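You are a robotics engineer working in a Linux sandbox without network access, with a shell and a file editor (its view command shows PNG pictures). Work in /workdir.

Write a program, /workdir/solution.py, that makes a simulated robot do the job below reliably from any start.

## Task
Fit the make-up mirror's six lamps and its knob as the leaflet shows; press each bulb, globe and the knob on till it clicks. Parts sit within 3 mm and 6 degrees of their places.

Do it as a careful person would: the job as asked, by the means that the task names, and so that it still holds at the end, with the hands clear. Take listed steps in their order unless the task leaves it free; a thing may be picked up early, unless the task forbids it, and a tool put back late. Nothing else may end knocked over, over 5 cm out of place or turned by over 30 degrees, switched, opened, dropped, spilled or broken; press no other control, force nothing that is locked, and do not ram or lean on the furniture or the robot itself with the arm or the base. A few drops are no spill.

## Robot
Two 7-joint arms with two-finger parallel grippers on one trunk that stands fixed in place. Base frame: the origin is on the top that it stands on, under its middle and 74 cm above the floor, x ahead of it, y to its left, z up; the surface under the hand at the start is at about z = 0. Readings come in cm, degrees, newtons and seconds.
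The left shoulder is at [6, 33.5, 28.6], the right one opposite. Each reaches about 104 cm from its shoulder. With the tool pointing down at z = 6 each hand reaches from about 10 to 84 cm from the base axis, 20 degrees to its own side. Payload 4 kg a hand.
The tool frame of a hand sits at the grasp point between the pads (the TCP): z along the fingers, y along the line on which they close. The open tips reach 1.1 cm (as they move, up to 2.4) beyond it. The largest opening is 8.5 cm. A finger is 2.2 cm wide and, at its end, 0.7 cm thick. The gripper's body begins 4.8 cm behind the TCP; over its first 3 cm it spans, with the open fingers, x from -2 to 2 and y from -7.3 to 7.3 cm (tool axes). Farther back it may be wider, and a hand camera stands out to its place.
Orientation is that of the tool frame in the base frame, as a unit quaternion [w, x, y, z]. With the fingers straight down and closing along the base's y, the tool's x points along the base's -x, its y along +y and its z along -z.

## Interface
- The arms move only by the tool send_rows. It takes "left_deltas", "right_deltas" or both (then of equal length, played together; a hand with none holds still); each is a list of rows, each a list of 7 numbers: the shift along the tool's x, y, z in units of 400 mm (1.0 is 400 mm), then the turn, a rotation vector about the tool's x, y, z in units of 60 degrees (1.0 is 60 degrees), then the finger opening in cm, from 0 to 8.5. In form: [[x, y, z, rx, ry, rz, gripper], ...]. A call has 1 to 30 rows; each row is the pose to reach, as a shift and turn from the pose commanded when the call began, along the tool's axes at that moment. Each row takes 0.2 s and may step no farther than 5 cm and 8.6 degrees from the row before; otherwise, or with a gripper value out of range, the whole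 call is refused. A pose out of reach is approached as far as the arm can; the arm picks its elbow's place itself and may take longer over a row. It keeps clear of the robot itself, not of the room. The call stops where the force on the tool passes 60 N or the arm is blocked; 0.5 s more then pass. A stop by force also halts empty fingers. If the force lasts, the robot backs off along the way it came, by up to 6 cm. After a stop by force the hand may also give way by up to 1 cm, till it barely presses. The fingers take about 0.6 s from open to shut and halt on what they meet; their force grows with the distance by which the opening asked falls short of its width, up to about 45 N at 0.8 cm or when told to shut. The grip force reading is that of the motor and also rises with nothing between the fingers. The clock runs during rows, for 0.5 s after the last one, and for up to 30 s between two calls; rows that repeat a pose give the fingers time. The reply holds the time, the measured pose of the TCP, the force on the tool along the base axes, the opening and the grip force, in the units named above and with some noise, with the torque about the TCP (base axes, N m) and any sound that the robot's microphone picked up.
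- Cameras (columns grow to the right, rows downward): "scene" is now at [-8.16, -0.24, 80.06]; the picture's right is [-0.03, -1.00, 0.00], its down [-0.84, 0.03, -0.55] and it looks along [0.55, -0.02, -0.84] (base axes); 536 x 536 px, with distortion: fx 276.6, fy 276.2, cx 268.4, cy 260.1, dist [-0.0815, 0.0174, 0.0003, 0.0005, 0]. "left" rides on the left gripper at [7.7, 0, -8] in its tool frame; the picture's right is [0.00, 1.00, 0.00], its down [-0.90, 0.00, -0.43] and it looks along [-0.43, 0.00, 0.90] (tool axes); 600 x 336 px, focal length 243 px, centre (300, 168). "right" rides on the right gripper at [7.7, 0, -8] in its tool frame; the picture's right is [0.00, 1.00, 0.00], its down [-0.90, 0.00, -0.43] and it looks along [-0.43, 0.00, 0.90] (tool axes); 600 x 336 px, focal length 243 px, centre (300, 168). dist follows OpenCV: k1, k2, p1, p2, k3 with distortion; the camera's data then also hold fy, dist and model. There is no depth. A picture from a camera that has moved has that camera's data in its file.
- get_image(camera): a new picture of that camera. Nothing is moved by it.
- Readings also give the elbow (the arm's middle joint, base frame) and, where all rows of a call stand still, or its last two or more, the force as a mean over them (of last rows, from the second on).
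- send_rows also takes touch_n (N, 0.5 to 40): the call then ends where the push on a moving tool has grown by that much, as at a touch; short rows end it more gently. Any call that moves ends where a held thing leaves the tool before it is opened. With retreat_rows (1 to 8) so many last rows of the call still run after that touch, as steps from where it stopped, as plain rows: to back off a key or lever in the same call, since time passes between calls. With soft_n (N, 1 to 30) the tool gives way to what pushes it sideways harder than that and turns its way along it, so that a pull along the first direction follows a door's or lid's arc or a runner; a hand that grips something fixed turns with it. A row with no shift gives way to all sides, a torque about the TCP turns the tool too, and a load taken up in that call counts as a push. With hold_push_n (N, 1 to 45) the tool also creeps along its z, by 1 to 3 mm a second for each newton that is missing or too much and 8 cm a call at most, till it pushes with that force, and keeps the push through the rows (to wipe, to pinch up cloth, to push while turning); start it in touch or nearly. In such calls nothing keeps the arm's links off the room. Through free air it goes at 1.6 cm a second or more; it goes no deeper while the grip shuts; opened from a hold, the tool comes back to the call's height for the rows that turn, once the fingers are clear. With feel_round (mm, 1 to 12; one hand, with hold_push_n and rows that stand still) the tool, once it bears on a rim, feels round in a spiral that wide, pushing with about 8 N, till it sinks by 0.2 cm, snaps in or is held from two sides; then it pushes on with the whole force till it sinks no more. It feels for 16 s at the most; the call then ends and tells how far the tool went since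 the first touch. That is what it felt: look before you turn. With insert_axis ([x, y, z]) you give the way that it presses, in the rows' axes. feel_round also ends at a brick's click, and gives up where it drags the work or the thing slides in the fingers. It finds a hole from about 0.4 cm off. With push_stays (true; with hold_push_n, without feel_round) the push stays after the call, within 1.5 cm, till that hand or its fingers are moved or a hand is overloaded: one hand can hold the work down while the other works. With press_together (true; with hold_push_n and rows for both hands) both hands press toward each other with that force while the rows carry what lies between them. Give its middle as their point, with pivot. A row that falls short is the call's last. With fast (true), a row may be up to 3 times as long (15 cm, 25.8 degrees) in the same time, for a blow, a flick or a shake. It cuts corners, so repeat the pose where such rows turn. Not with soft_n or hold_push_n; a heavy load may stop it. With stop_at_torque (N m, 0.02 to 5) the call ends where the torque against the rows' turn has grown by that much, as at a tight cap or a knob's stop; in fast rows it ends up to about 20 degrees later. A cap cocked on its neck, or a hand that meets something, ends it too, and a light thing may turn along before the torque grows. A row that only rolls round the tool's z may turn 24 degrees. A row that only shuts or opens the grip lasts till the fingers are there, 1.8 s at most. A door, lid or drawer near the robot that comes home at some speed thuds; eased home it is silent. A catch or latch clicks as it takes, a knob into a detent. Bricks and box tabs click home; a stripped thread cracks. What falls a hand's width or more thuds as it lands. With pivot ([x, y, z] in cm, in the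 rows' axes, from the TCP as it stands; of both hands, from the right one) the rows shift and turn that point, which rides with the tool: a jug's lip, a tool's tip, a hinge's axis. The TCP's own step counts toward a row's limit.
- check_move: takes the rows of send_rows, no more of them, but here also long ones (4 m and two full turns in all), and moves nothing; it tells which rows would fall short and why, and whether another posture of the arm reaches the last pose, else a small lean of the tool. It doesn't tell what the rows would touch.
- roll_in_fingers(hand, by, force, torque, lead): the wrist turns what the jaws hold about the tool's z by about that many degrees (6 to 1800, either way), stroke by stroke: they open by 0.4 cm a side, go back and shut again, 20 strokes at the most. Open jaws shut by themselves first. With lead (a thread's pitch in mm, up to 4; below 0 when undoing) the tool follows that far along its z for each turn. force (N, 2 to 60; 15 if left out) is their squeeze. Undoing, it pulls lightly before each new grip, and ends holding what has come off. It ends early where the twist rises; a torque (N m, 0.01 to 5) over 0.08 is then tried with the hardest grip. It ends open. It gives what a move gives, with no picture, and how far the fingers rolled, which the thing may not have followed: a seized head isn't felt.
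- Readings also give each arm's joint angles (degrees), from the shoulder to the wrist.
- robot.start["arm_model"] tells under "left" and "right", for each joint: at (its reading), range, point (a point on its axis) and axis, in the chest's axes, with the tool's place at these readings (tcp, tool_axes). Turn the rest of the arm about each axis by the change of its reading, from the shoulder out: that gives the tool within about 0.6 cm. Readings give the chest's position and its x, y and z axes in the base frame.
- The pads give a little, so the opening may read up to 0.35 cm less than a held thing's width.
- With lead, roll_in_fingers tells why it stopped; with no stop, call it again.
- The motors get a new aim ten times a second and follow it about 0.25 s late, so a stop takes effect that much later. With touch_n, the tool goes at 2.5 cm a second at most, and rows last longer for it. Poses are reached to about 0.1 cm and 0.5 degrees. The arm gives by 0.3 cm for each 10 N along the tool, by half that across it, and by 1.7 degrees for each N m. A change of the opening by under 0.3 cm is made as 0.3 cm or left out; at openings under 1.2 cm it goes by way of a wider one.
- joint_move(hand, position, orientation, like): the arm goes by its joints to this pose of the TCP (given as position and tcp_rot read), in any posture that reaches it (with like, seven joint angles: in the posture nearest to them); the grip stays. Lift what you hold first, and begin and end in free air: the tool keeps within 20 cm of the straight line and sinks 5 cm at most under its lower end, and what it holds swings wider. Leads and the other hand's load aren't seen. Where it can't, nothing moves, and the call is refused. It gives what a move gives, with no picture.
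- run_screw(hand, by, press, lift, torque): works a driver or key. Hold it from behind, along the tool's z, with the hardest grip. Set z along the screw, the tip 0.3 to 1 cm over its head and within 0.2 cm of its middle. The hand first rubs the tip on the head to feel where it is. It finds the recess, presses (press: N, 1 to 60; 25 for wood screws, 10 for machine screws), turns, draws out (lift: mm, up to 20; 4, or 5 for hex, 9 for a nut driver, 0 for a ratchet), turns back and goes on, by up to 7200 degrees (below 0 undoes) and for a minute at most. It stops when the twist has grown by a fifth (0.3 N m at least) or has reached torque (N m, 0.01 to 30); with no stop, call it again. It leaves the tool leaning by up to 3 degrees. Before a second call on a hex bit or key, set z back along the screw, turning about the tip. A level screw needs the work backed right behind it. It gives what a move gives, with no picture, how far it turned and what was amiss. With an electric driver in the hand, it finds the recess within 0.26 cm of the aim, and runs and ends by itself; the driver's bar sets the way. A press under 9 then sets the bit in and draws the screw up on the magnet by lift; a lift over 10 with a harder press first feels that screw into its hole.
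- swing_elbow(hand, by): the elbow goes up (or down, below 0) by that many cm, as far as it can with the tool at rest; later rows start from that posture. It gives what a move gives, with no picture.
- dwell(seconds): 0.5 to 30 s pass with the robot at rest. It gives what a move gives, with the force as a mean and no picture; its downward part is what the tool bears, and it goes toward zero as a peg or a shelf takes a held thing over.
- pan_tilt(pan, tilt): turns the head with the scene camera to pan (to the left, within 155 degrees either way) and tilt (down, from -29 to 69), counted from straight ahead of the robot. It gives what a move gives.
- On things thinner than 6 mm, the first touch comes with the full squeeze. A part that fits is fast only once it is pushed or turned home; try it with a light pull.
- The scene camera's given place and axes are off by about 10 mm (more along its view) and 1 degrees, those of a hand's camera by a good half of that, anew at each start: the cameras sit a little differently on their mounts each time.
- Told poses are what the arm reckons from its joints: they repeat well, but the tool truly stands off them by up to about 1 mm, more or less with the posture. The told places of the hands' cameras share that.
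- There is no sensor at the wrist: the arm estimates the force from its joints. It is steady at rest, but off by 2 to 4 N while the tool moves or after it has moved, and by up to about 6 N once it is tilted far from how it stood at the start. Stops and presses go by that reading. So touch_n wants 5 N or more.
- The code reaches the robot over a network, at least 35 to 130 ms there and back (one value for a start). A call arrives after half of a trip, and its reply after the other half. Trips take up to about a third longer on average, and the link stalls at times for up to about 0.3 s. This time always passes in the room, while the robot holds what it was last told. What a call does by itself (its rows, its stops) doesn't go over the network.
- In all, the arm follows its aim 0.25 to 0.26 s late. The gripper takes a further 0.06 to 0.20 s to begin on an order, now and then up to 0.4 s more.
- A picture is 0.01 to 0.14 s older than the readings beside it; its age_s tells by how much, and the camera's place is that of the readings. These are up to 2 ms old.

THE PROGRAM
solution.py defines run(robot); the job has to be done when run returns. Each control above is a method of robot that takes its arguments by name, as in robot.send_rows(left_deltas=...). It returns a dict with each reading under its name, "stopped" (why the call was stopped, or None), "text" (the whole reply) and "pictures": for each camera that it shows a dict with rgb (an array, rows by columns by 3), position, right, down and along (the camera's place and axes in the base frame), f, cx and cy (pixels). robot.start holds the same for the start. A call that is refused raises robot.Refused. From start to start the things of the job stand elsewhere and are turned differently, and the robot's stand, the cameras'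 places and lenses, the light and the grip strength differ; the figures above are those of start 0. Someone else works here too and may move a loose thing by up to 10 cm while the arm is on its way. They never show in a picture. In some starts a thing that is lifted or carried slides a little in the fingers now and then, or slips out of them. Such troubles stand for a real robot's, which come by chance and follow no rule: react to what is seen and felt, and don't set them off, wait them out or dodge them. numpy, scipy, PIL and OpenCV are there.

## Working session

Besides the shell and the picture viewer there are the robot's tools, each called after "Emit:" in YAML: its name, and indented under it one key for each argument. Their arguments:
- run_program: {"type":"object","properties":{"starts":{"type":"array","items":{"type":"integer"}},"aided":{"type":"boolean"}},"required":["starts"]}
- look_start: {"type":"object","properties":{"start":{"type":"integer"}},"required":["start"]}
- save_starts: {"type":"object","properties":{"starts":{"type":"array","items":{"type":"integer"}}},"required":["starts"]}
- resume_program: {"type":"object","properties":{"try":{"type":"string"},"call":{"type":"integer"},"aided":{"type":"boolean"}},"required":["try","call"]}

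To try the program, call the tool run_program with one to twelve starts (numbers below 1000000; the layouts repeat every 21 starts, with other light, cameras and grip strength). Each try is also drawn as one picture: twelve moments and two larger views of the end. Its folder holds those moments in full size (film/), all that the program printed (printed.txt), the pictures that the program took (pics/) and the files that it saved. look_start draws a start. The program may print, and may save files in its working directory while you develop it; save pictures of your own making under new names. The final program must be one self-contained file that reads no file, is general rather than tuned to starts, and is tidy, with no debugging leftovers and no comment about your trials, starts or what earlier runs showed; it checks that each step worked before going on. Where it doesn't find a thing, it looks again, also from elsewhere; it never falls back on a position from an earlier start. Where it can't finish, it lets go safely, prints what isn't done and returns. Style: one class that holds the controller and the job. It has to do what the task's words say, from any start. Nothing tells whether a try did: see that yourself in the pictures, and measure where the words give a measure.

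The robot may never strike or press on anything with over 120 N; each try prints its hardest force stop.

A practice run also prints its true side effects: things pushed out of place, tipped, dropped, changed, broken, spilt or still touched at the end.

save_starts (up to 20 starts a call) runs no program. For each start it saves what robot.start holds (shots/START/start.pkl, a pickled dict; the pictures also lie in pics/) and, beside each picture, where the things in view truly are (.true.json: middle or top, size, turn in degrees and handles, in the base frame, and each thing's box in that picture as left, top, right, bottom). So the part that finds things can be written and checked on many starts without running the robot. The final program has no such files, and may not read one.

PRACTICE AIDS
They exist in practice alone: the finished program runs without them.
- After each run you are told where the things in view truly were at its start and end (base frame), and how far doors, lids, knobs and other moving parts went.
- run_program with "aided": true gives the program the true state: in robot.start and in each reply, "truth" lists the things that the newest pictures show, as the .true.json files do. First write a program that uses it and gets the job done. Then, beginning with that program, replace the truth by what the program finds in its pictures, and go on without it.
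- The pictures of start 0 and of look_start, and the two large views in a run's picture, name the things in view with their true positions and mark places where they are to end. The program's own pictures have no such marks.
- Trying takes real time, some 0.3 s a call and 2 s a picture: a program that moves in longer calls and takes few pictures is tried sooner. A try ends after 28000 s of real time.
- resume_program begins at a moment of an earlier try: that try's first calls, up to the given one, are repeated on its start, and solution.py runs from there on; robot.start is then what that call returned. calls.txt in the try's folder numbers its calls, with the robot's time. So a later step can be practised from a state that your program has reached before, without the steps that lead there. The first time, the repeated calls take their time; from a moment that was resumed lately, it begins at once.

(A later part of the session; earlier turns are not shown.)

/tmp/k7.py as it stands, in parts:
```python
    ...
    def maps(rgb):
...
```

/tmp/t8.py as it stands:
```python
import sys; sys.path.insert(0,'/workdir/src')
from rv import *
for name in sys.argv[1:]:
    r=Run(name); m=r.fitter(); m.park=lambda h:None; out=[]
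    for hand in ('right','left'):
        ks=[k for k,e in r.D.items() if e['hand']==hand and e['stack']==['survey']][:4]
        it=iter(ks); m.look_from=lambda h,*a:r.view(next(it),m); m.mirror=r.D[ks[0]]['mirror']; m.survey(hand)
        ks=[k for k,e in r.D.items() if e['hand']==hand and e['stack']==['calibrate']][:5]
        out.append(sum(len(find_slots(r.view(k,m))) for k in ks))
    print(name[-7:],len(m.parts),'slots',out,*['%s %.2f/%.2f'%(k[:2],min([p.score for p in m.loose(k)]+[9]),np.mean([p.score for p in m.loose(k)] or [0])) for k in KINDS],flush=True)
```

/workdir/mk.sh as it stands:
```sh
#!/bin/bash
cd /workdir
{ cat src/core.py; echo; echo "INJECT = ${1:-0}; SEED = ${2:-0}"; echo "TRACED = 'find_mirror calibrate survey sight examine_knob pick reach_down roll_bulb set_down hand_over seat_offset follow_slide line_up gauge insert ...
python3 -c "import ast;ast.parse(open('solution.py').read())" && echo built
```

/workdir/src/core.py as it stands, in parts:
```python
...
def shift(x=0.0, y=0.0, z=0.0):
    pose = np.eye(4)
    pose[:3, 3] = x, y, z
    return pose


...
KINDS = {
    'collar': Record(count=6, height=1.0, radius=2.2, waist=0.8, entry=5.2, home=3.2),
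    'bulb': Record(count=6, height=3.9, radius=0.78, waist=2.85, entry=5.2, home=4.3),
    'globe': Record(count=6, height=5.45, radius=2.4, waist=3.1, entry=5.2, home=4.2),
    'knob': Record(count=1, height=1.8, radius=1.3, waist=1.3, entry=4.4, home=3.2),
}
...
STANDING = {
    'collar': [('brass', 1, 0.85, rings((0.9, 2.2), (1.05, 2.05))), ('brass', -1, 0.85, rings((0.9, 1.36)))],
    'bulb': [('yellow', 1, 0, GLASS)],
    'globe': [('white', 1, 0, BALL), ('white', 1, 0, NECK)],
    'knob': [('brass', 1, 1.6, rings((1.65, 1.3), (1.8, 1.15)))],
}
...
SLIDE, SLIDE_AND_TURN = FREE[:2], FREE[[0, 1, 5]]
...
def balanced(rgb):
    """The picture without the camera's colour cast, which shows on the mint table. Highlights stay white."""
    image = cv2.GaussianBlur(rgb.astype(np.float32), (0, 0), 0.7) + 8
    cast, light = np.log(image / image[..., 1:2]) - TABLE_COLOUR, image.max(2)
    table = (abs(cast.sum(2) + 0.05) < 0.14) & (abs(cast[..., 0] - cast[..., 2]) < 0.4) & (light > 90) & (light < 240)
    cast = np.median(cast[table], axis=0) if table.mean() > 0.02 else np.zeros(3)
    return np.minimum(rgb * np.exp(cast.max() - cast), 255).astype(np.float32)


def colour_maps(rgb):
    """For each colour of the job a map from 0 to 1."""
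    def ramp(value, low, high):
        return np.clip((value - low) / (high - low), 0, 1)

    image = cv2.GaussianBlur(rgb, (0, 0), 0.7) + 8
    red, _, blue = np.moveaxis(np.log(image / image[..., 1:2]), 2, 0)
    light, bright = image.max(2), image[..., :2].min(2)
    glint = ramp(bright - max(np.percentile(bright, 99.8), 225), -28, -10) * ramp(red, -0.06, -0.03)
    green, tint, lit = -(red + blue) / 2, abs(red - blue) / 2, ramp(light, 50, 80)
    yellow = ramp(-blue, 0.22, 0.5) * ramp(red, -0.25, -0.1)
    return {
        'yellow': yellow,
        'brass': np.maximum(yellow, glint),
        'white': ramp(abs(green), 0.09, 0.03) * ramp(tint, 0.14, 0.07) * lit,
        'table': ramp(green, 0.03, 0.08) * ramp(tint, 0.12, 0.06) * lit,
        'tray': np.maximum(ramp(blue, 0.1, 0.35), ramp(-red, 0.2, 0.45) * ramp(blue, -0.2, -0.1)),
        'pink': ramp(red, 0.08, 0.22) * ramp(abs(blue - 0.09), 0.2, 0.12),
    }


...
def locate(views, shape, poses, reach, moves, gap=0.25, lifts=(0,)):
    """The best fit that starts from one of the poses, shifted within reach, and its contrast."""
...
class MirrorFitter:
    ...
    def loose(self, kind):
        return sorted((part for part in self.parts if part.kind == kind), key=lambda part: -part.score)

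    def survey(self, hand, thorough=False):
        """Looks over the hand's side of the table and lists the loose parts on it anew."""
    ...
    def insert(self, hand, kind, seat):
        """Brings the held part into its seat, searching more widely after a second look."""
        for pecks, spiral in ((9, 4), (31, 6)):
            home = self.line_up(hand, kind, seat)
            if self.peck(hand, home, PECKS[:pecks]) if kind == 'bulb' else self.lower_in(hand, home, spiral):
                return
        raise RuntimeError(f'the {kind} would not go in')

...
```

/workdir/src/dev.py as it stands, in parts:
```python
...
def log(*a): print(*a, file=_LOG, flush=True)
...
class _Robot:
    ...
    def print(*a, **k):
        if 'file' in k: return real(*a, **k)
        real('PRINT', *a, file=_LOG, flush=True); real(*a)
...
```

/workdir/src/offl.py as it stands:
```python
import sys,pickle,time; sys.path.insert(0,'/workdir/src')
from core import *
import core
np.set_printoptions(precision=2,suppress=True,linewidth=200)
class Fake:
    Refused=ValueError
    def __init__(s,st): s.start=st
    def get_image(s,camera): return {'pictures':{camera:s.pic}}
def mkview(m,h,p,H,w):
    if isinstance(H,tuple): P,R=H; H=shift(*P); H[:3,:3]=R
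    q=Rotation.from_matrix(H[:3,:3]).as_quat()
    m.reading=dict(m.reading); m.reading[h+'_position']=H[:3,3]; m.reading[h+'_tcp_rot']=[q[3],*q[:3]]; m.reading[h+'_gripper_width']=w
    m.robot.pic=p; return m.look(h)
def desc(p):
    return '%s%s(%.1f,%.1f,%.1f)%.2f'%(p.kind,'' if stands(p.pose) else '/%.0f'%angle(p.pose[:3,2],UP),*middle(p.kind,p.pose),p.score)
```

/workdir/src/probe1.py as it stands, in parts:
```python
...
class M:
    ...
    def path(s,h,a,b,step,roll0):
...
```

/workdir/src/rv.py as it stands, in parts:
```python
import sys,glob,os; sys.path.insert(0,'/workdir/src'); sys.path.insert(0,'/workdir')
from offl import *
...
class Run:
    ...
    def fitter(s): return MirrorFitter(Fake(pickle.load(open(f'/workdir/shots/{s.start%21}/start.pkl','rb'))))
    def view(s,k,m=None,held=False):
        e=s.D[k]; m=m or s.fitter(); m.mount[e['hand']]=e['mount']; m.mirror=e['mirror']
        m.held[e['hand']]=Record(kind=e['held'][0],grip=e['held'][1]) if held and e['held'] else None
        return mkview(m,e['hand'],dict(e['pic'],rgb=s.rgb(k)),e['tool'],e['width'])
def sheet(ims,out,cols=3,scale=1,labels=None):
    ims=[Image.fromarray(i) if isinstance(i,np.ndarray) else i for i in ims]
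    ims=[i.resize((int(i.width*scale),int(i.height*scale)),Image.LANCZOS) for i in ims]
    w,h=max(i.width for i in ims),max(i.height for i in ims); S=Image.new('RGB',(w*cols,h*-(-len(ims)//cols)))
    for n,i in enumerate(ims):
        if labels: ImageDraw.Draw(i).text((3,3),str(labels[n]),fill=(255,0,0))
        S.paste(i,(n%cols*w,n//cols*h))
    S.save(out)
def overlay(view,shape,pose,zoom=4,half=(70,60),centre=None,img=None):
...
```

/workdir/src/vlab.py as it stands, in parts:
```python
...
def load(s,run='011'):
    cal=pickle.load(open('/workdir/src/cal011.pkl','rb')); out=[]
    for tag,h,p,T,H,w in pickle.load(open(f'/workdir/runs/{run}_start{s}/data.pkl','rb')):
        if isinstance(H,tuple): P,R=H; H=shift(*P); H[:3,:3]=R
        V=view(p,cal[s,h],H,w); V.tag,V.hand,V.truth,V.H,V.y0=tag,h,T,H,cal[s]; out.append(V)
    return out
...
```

View /workdir/v/s.png

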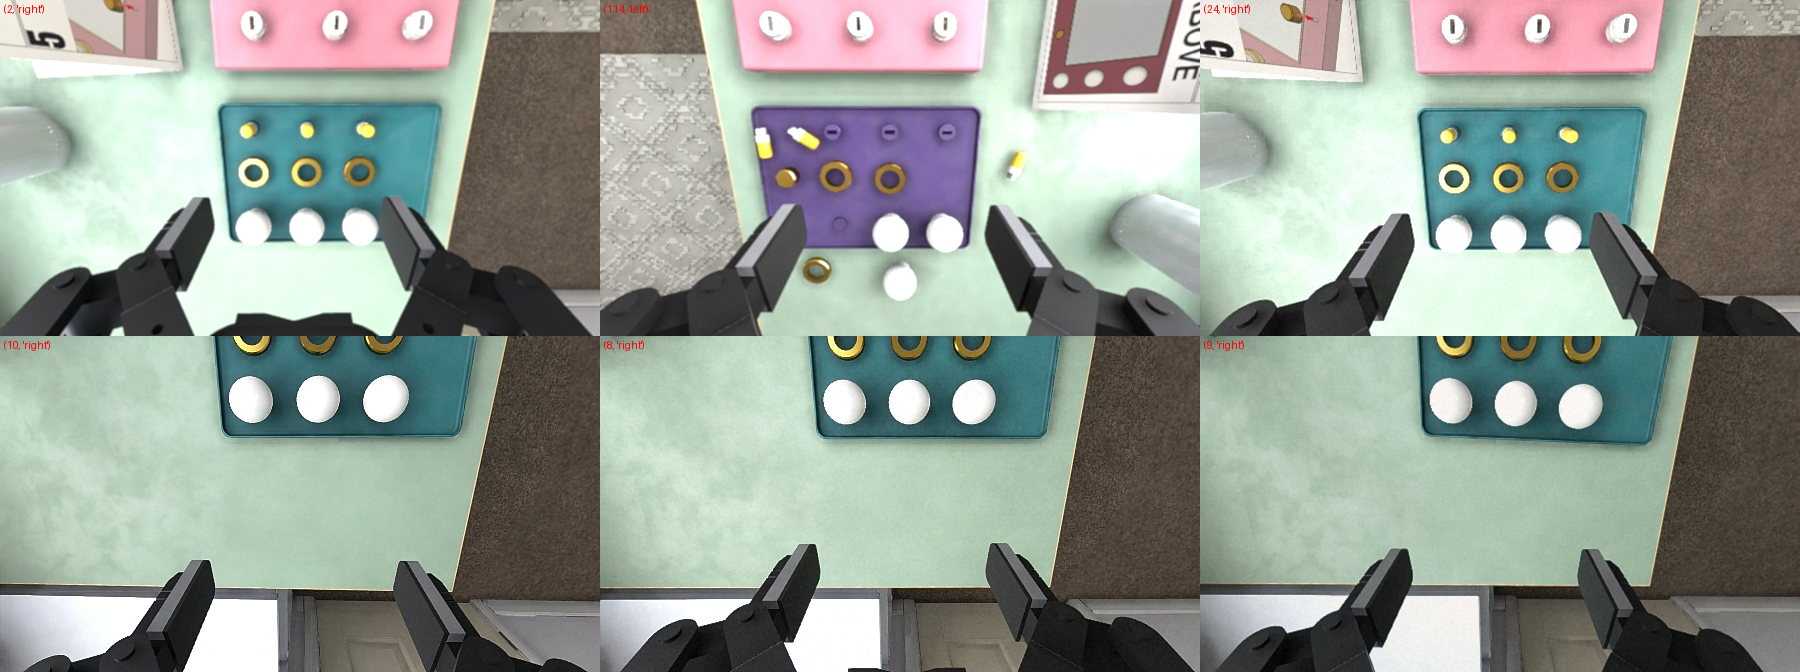

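```bash
cd /workdir && cp src/core.py src/core_v6.py && python3 - <<'E'
s=open('src/core.py').read()
a="""    cast = np.median(cast[table], axis=0) if table.mean() > 0.02 else np.zeros(3)
    return np.minimum(rgb * np.exp(cast.max() - cast), 255).astype(np.float32)
"""
b="""    image = rgb / np.exp(np.median(cast[table], axis=0) if table.mean() > 0.02 else 0)
    clipped = np.clip((rgb - 245.0) / 8, 0, 1)
    return np.minimum(image + clipped * (image.max(2, keepdims=True) - image), 255).astype(np.float32)


def glints(shine, yellow):
    \"\"\"Of the shining patches, those that have yellow around them.\"\"\"
    patches, count = ndimage.label(shine > 0)
    borders = ndimage.maximum_filter(patches, 7)[patches == 0]
    share = np.bincount(borders, yellow[patches == 0], count + 1) / (np.bincount(borders, None, count + 1) + 1)
    return shine * (share[patches] > 0.1)
"""
assert a in s; s=s.replace(a,b)
s=s.replace("    glint = ramp(bright - max(","    shine = ramp(bright - max(").replace("'brass': np.maximum(yellow, glint),","'brass': np.maximum(yellow, glints(shine, yellow)),")
open('src/core.py','w').write(s)
E
cat > /tmp/k9.py <<'E'
import sys,re; sys.path.insert(0,'/workdir/src')
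from rv import *
R={}
for d in sorted(glob.glob('runs/02[47]_start*')+glob.glob('runs/018_start*')):
    r=Run(os.path.basename(d)); m=r.fitter(); L=open(d+'/log.txt').read().split('\n'); c=None
    for l in L:
        x=re.match(r'>+ sight \w+ (collar|knob|globe)\(([^)]*)\)',l)
        if x: kind=x.group(1); c=np.array(x.group(2).split(','),float)
        elif c is not None and ' pic ' in l:
            k=int(l.split()[2]); p=shift(*c-[0,0,KINDS[kind].height/2]); v=r.view(k,m)
            q,s=locate([v],STANDING[kind],[p],.75,SLIDE); R[d[5:],k,kind]=(s,norm((q-p)[:2,3])); c=None
pickle.dump(R,open(sys.argv[1],'wb'))
E
mkdir -p /tmp/old && sed 's#/workdir/src#/tmp/old#' /tmp/k9.py > /tmp/old/k9.py && for f in rv offl; do sed 's#/workdir/src#/tmp/old#' src/$f.py > /tmp/old/$f.py; done; cp src/core_v5.py /tmp/old/core.py
(OMP_NUM_THREADS=1 python3 /tmp/old/k9.py /tmp/old.pkl & OMP_NUM_THREADS=1 python3 /tmp/k9.py /tmp/new.pkl; wait); cat > /tmp/k10.py <<'E'
import pickle,numpy as np
A=pickle.load(open('/tmp/old.pkl','rb'));B=pickle.load(open('/tmp/new.pkl','rb'))
for kind in ('collar','knob','globe'):
    a=np.array([A[k] for k in A if k[2]==kind]);b=np.array([B[k] for k in A if k[2]==kind]); print(kind,len(a),a.mean(0).round(3),b.mean(0).round(3),(a[:,0]<.6).sum(),(b[:,0]<.6).sum(),(a[:,1]>.3).sum(),(b[:,1]>.3).sum())
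for k in A:
    if B[k][0]<A[k][0]-.08 or B[k][1]>A[k][1]+.1: print(k,np.round(A[k],2),np.round(B[k],2))
E
python3 /tmp/k10.py
```

```text
collar 680 [0.973 0.079] [0.989 0.066] 21 4 15 3
knob 162 [0.983 0.076] [0.982 0.075] 0 0 0 0
globe 651 [0.907 0.064] [0.915 0.064] 13 3 3 3
```

```bash
cd /workdir && R="$(ls runs | grep -E '^02[47]_' | tr '\n' ' ')"; set -- $R; (OMP_NUM_THREADS=1 python3 /tmp/t8.py ${@:1:12} > /tmp/a1.txt &  OMP_NUM_THREADS=1 python3 /tmp/t8.py ${@:13:12} > /tmp/a2.txt; wait); cat /tmp/a1.txt /tmp/a2.txt > /tmp/after.txt; paste -d'|' <(cut -c5- /tmp/before.txt | sed 's/slots \[.*\]//') <(cut -c8- /tmp/after.txt| sed 's/slots \[.*\]//')
```

```text
100 19  co 0.84/0.93 bu 0.86/0.95 gl 0.91/0.93 kn 0.80/0.80| 19  co 0.84/0.93 bu 0.86/0.95 gl 0.90/0.93 kn 0.80/0.80
101 19  co 0.85/0.94 bu 0.78/0.89 gl 0.91/0.94 kn 0.82/0.82| 19  co 0.85/0.94 bu 0.78/0.89 gl 0.91/0.94 kn 0.82/0.82
102 19  co 0.86/0.92 bu 0.73/0.88 gl 0.88/0.92 kn 0.75/0.75| 19  co 0.86/0.92 bu 0.73/0.88 gl 0.88/0.92 kn 0.75/0.75
103 19  co 0.78/0.87 bu 0.68/0.85 gl 0.83/0.89 kn 0.73/0.73| 19  co 0.78/0.87 bu 0.68/0.85 gl 0.83/0.89 kn 0.73/0.73
104 19  co 0.82/0.92 bu 0.82/0.91 gl 0.92/0.95 kn 0.80/0.80| 19  co 0.82/0.93 bu 0.83/0.91 gl 0.92/0.95 kn 0.80/0.80
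105 19  co 0.88/0.95 bu 0.77/0.90 gl 0.86/0.93 kn 0.81/0.81| 19  co 0.87/0.95 bu 0.77/0.90 gl 0.90/0.94 kn 0.81/0.81
106 19  co 0.86/0.93 bu 0.73/0.86 gl 0.90/0.94 kn 0.70/0.70| 19  co 0.86/0.94 bu 0.76/0.87 gl 0.90/0.94 kn 0.70/0.70
107 19  co 0.83/0.92 bu 0.81/0.92 gl 0.77/0.87 kn 0.74/0.74| 19  co 0.83/0.92 bu 0.81/0.92 gl 0.77/0.87 kn 0.74/0.74
108 19  co 0.84/0.93 bu 0.72/0.89 gl 0.88/0.94 kn 0.84/0.84| 19  co 0.84/0.93 bu 0.72/0.89 gl 0.88/0.94 kn 0.84/0.84
109 19  co 0.84/0.91 bu 0.83/0.91 gl 0.90/0.92 kn 0.75/0.75| 19  co 0.84/0.91 bu 0.83/0.91 gl 0.90/0.92 kn 0.75/0.75
110 19  co 0.84/0.94 bu 0.78/0.92 gl 0.90/0.95 kn 0.83/0.83| 19  co 0.84/0.94 bu 0.77/0.91 gl 0.89/0.95 kn 0.83/0.83
111 19  co 0.89/0.96 bu 0.77/0.93 gl 0.87/0.93 kn 0.83/0.83| 19  co 0.89/0.96 bu 0.77/0.93 gl 0.88/0.93 kn 0.83/0.83
100 19  co 0.84/0.93 bu 0.84/0.94 gl 0.90/0.93 kn 0.79/0.79| 19  co 0.84/0.93 bu 0.84/0.94 gl 0.90/0.93 kn 0.79/0.79
112 17  co 0.56/0.86 bu 0.68/0.90 gl 0.52/0.77 kn 0.75/0.75| 19  co 0.85/0.92 bu 0.59/0.85 gl 0.87/0.93 kn 0.75/0.75
113 19  co 0.80/0.88 bu 0.81/0.93 gl 0.87/0.91 kn 0.71/0.71| 19  co 0.80/0.88 bu 0.80/0.93 gl 0.87/0.91 kn 0.71/0.71
114 19  co 0.83/0.90 bu 0.74/0.88 gl 0.88/0.92 kn 0.75/0.75| 19  co 0.83/0.91 bu 0.74/0.89 gl 0.87/0.92 kn 0.76/0.76
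115 19  co 0.85/0.93 bu 0.81/0.90 gl 0.90/0.94 kn 0.82/0.82| 19  co 0.85/0.93 bu 0.81/0.90 gl 0.90/0.94 kn 0.82/0.82
116 19  co 0.84/0.92 bu 0.83/0.90 gl 0.92/0.95 kn 0.83/0.83| 19  co 0.84/0.92 bu 0.83/0.90 gl 0.92/0.95 kn 0.83/0.83
117 19  co 0.84/0.91 bu 0.77/0.90 gl 0.86/0.93 kn 0.78/0.78| 19  co 0.83/0.91 bu 0.77/0.90 gl 0.85/0.93 kn 0.77/0.77
118 19  co 0.84/0.91 bu 0.76/0.89 gl 0.83/0.90 kn 0.81/0.81| 19  co 0.84/0.91 bu 0.76/0.89 gl 0.83/0.90 kn 0.81/0.81
119 19  co 0.85/0.91 bu 0.79/0.87 gl 0.89/0.93 kn 0.74/0.74| 19  co 0.85/0.91 bu 0.79/0.87 gl 0.89/0.93 kn 0.74/0.74
120 19  co 0.83/0.91 bu 0.80/0.90 gl 0.86/0.91 kn 0.67/0.67| 19  co 0.82/0.91 bu 0.80/0.90 gl 0.86/0.91 kn 0.67/0.67
122 19  co 0.89/0.94 bu 0.77/0.88 gl 0.89/0.94 kn 0.79/0.79| 19  co 0.89/0.94 bu 0.77/0.89 gl 0.89/0.94 kn 0.78/0.78
202 19  co 0.76/0.92 bu 0.79/0.91 gl 0.87/0.93 kn 0.82/0.82| 19  co 0.76/0.92 bu 0.79/0.91 gl 0.87/0.93 kn 0.82/0.82
```

```bash
cd /workdir && (OMP_NUM_THREADS=1 python3 /tmp/t9.py 027_start114 018_start24 > /tmp/a1.txt &  OMP_NUM_THREADS=1 python3 /tmp/t9.py 027_start112 018_start2 > /tmp/a2.txt; wait); cat /tmp/a1.txt /tmp/a2.txt
```

```text
114 same 19 cal 0.00 0.00 co 0.83 bu 0.74 gl 0.87 kn 0.76
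114 bright 19 cal 0.00 0.01 co 0.83 bu 0.57 gl 0.86 kn 0.77
114 dark 19 cal 0.00 0.00 co 0.81 bu 0.73 gl 0.87 kn 0.55
114 warm 19 cal 0.00 0.00 co 0.83 bu 0.71 gl 0.87 kn 0.77
114 cool 19 cal 0.00 0.00 co 0.83 bu 0.74 gl 0.88 kn 0.69
114 green 19 cal 0.00 0.00 co 0.83 bu 0.73 gl 0.86 kn 0.71
114 magenta 19 cal 0.00 0.00 co 0.83 bu 0.74 gl 0.86 kn 0.76
114 blur 19 cal 0.01 0.01 co 0.73 bu 0.71 gl 0.80 kn 0.67
114 grain 19 cal 0.00 0.00 co 0.82 bu 0.70 gl 0.76 kn 0.75
t24 same 19 cal 0.00 0.00 co 0.66 bu 0.73 gl 0.91 kn 0.83
t24 bright 19 cal 0.01 0.00 co 0.64 bu 0.70 gl 0.81 kn 0.83
t24 dark 19 cal 0.00 0.00 co 0.59 bu 0.72 gl 0.89 kn 0.78
t24 warm 19 cal 0.00 0.00 co 0.66 bu 0.73 gl 0.87 kn 0.83
t24 cool 19 cal 0.00 0.00 co 0.66 bu 0.74 gl 0.88 kn 0.83
t24 green 19 cal 0.00 0.00 co 0.65 bu 0.71 gl 0.79 kn 0.83
t24 magenta 19 cal 0.00 0.00 co 0.65 bu 0.74 gl 0.91 kn 0.83
t24 blur 19 cal 0.01 0.02 co 0.58 bu 0.70 gl 0.85 kn 0.80
t24 grain 19 cal 0.00 0.00 co 0.65 bu 0.70 gl 0.84 kn 0.82
112 same 19 cal 0.02 0.00 co 0.85 bu 0.59 gl 0.87 kn 0.75
112 bright 19 cal 0.02 0.00 co 0.86 bu 0.63 gl 0.89 kn 0.76
112 dark 19 cal 0.01 0.00 co 0.71 bu 0.56 gl 0.82 kn 0.74
112 warm 19 cal 0.01 0.00 co 0.86 bu 0.56 gl 0.84 kn 0.76
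112 cool 18 cal 0.03 0.00 co 0.82 bu 0.68 gl 0.53 kn 0.75
112 green 19 cal 0.01 0.00 co 0.86 bu 0.51 gl 0.75 kn 0.76
112 magenta 19 cal 0.02 0.00 co 0.86 bu 0.61 gl 0.89 kn 0.75
112 blur 19 cal 0.04 0.01 co 0.76 bu 0.51 gl 0.82 kn 0.70
112 grain 19 cal 0.02 0.00 co 0.85 bu 0.56 gl 0.80 kn 0.74
rt2 same 19 cal 0.00 0.00 co 0.61 bu 0.84 gl 0.86 kn 0.82
rt2 bright 19 cal 0.01 0.01 co 0.60 bu 0.80 gl 0.82 kn 0.82
rt2 dark 19 cal 0.01 0.00 co 0.58 bu 0.87 gl 0.83 kn 0.77
rt2 warm 19 cal 0.00 0.00 co 0.61 bu 0.84 gl 0.85 kn 0.82
rt2 cool 19 cal 0.00 0.00 co 0.61 bu 0.85 gl 0.83 kn 0.82
rt2 green 19 cal 0.01 0.00 co 0.62 bu 0.81 gl 0.64 kn 0.82
rt2 magenta 19 cal 0.00 0.00 co 0.61 bu 0.84 gl 0.85 kn 0.82
rt2 blur 19 cal 0.01 0.01 co 0.56 bu 0.78 gl 0.83 kn 0.78
rt2 grain 19 cal 0.01 0.00 co 0.60 bu 0.83 gl 0.80 kn 0.82
```

```bash
cd /workdir && cat > /tmp/t11.py <<'E'
import sys; sys.path.insert(0,'/workdir/src')
from rv import *
ims=[];lab=[]
for name,hand,kind in (('027_start112','right','bulb'),('018_start2','left','collar'),('018_start24','left','collar')):
    r=Run(name); m=r.fitter(); m.park=lambda h:None
    ks=[k for k,e in r.D.items() if e['hand']==hand and e['stack']==['survey']][:4]
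    it=iter(ks); m.look_from=lambda h,*a:r.view(next(it),m); m.mirror=r.D[ks[0]]['mirror']; m.survey(hand); p=m.loose(kind)[-1]; print(name,desc(p))
    for k in ks:
        v=r.view(k,m); ims+=[overlay(v,p.shape,p.pose,3,(35,35)),overlay(v,p.shape,p.pose,3,(35,35),img=np.dstack([v.maps['brass' if kind=='collar' else 'yellow'],v.maps['table']*.3,v.maps['white']])*255)]
sheet(ims,'/workdir/v/s.png',8)
E
python3 /tmp/t11.py
```

```text
027_start112 bulb/90(29.5,-45.3,0.8)0.59
018_start2 collar(36.6,25.5,1.0)0.89
018_start24 collar(57.4,25.7,1.0)0.92
```

View /workdir/v/s.png

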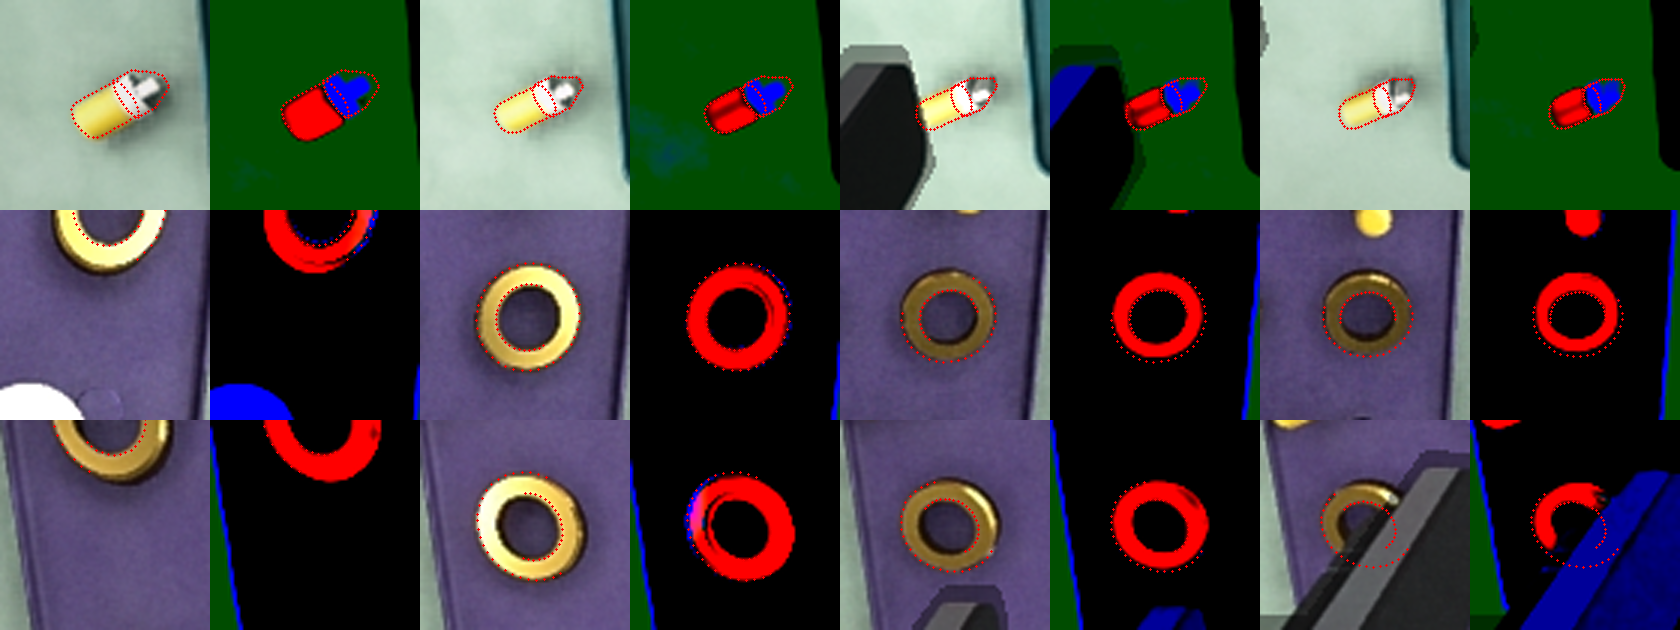

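```bash
cd /workdir && sed -i "s/(('027_start112','right','bulb'),('018_start2','left','collar'),('018_start24','left','collar'))/(('018_start2','right','collar'),('018_start24','right','collar'))/" /tmp/t11.py && sed 's#/workdir/src#/tmp/old#; s#v/s.png#v/s_old.png#' /tmp/t11.py > /tmp/old/t11.py && python3 /tmp/old/t11.py; python3 /tmp/t11.py
```

```text
018_start2 collar(36.5,-37.5,1.0)0.85
018_start24 collar(36.6,-37.4,1.0)0.89
018_start2 collar(36.5,-37.4,1.0)0.61
018_start24 collar(36.5,-37.4,1.0)0.66
```

View /workdir/v/s.png

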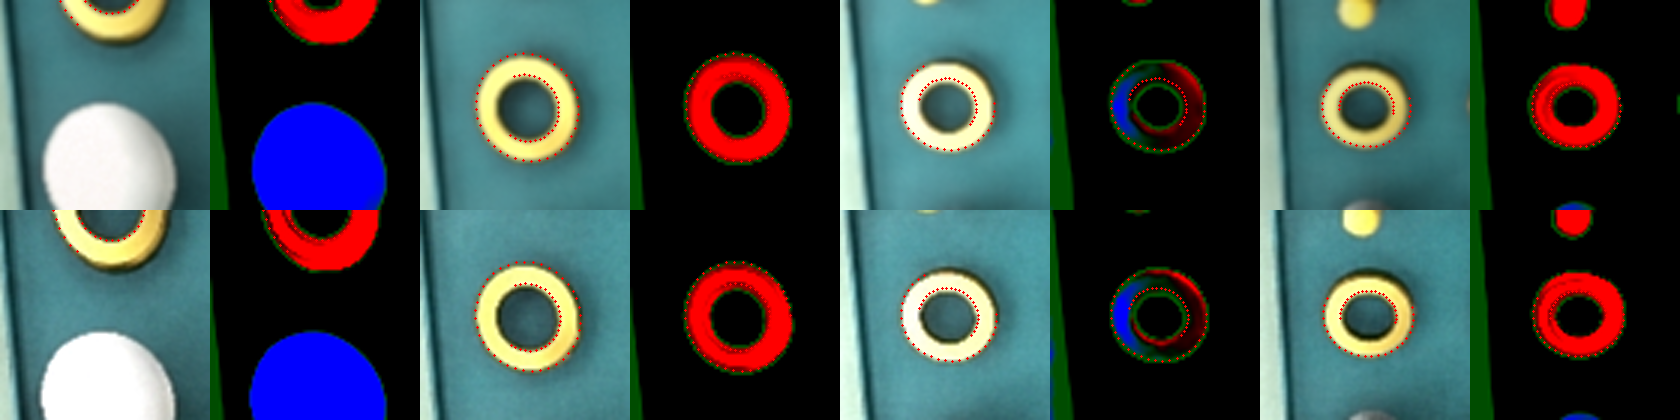

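```bash
cd /workdir && python3 - <<'E'
s=open('src/core.py').read()
i=s.index("def glints("); j=s.index("def colour_maps(")
s=s[:i]+'''def glints(shine, edge):
    """Of the shining patches, those that end at an edge. Glare on the table fades out instead."""
    patches, count = ndimage.label(shine > 0)
    borders = ndimage.maximum_filter(patches, 7)[patches == 0]
    share = np.bincount(borders, edge[patches == 0], count + 1) / (np.bincount(borders, None, count + 1) + 1)
    return shine * (share[patches] > 0.25)


'''+s[j:]
s=s.replace("glints(shine, yellow)),","glints(shine, np.maximum(yellow, bright < 190))),")
open('src/core.py','w').write(s)
E
awk 'length>120' src/core.py; python3 /tmp/t11.py; (OMP_NUM_THREADS=1 python3 /tmp/t9.py 027_start114 018_start24 > /tmp/a1.txt &  OMP_NUM_THREADS=1 python3 /tmp/k9.py /tmp/new.pkl; wait); cat /tmp/a1.txt; python3 /tmp/k10.py
```

```text
018_start2 collar(36.5,-37.5,1.0)0.85
018_start24 collar(36.6,-37.4,1.0)0.89
114 same 19 cal 0.00 0.00 co 0.83 bu 0.74 gl 0.87 kn 0.76
114 bright 19 cal 0.00 0.01 co 0.83 bu 0.57 gl 0.86 kn 0.77
114 dark 19 cal 0.00 0.00 co 0.81 bu 0.73 gl 0.87 kn 0.55
114 warm 19 cal 0.00 0.00 co 0.83 bu 0.71 gl 0.87 kn 0.77
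114 cool 19 cal 0.00 0.00 co 0.83 bu 0.74 gl 0.88 kn 0.69
114 green 19 cal 0.00 0.00 co 0.83 bu 0.73 gl 0.86 kn 0.71
114 magenta 19 cal 0.00 0.00 co 0.83 bu 0.74 gl 0.86 kn 0.76
114 blur 19 cal 0.01 0.01 co 0.73 bu 0.71 gl 0.80 kn 0.67
114 grain 19 cal 0.00 0.00 co 0.82 bu 0.70 gl 0.76 kn 0.75
t24 same 19 cal 0.00 0.00 co 0.89 bu 0.73 gl 0.91 kn 0.83
t24 bright 19 cal 0.01 0.00 co 0.89 bu 0.70 gl 0.81 kn 0.83
t24 dark 19 cal 0.00 0.00 co 0.59 bu 0.72 gl 0.89 kn 0.78
t24 warm 19 cal 0.00 0.00 co 0.89 bu 0.73 gl 0.87 kn 0.83
t24 cool 19 cal 0.00 0.00 co 0.89 bu 0.74 gl 0.88 kn 0.83
t24 green 19 cal 0.00 0.00 co 0.87 bu 0.71 gl 0.79 kn 0.83
t24 magenta 19 cal 0.00 0.00 co 0.89 bu 0.74 gl 0.91 kn 0.83
t24 blur 19 cal 0.01 0.02 co 0.74 bu 0.70 gl 0.85 kn 0.80
t24 grain 19 cal 0.00 0.00 co 0.89 bu 0.70 gl 0.84 kn 0.82
collar 680 [0.973 0.079] [0.989 0.066] 21 4 15 3
knob 162 [0.983 0.076] [0.982 0.075] 0 0 0 0
globe 651 [0.907 0.064] [0.915 0.064] 13 3 3 3
```

```bash
cd /workdir && cp src/core.py src/core_v7.py && ./mk.sh
```

```text
built
```

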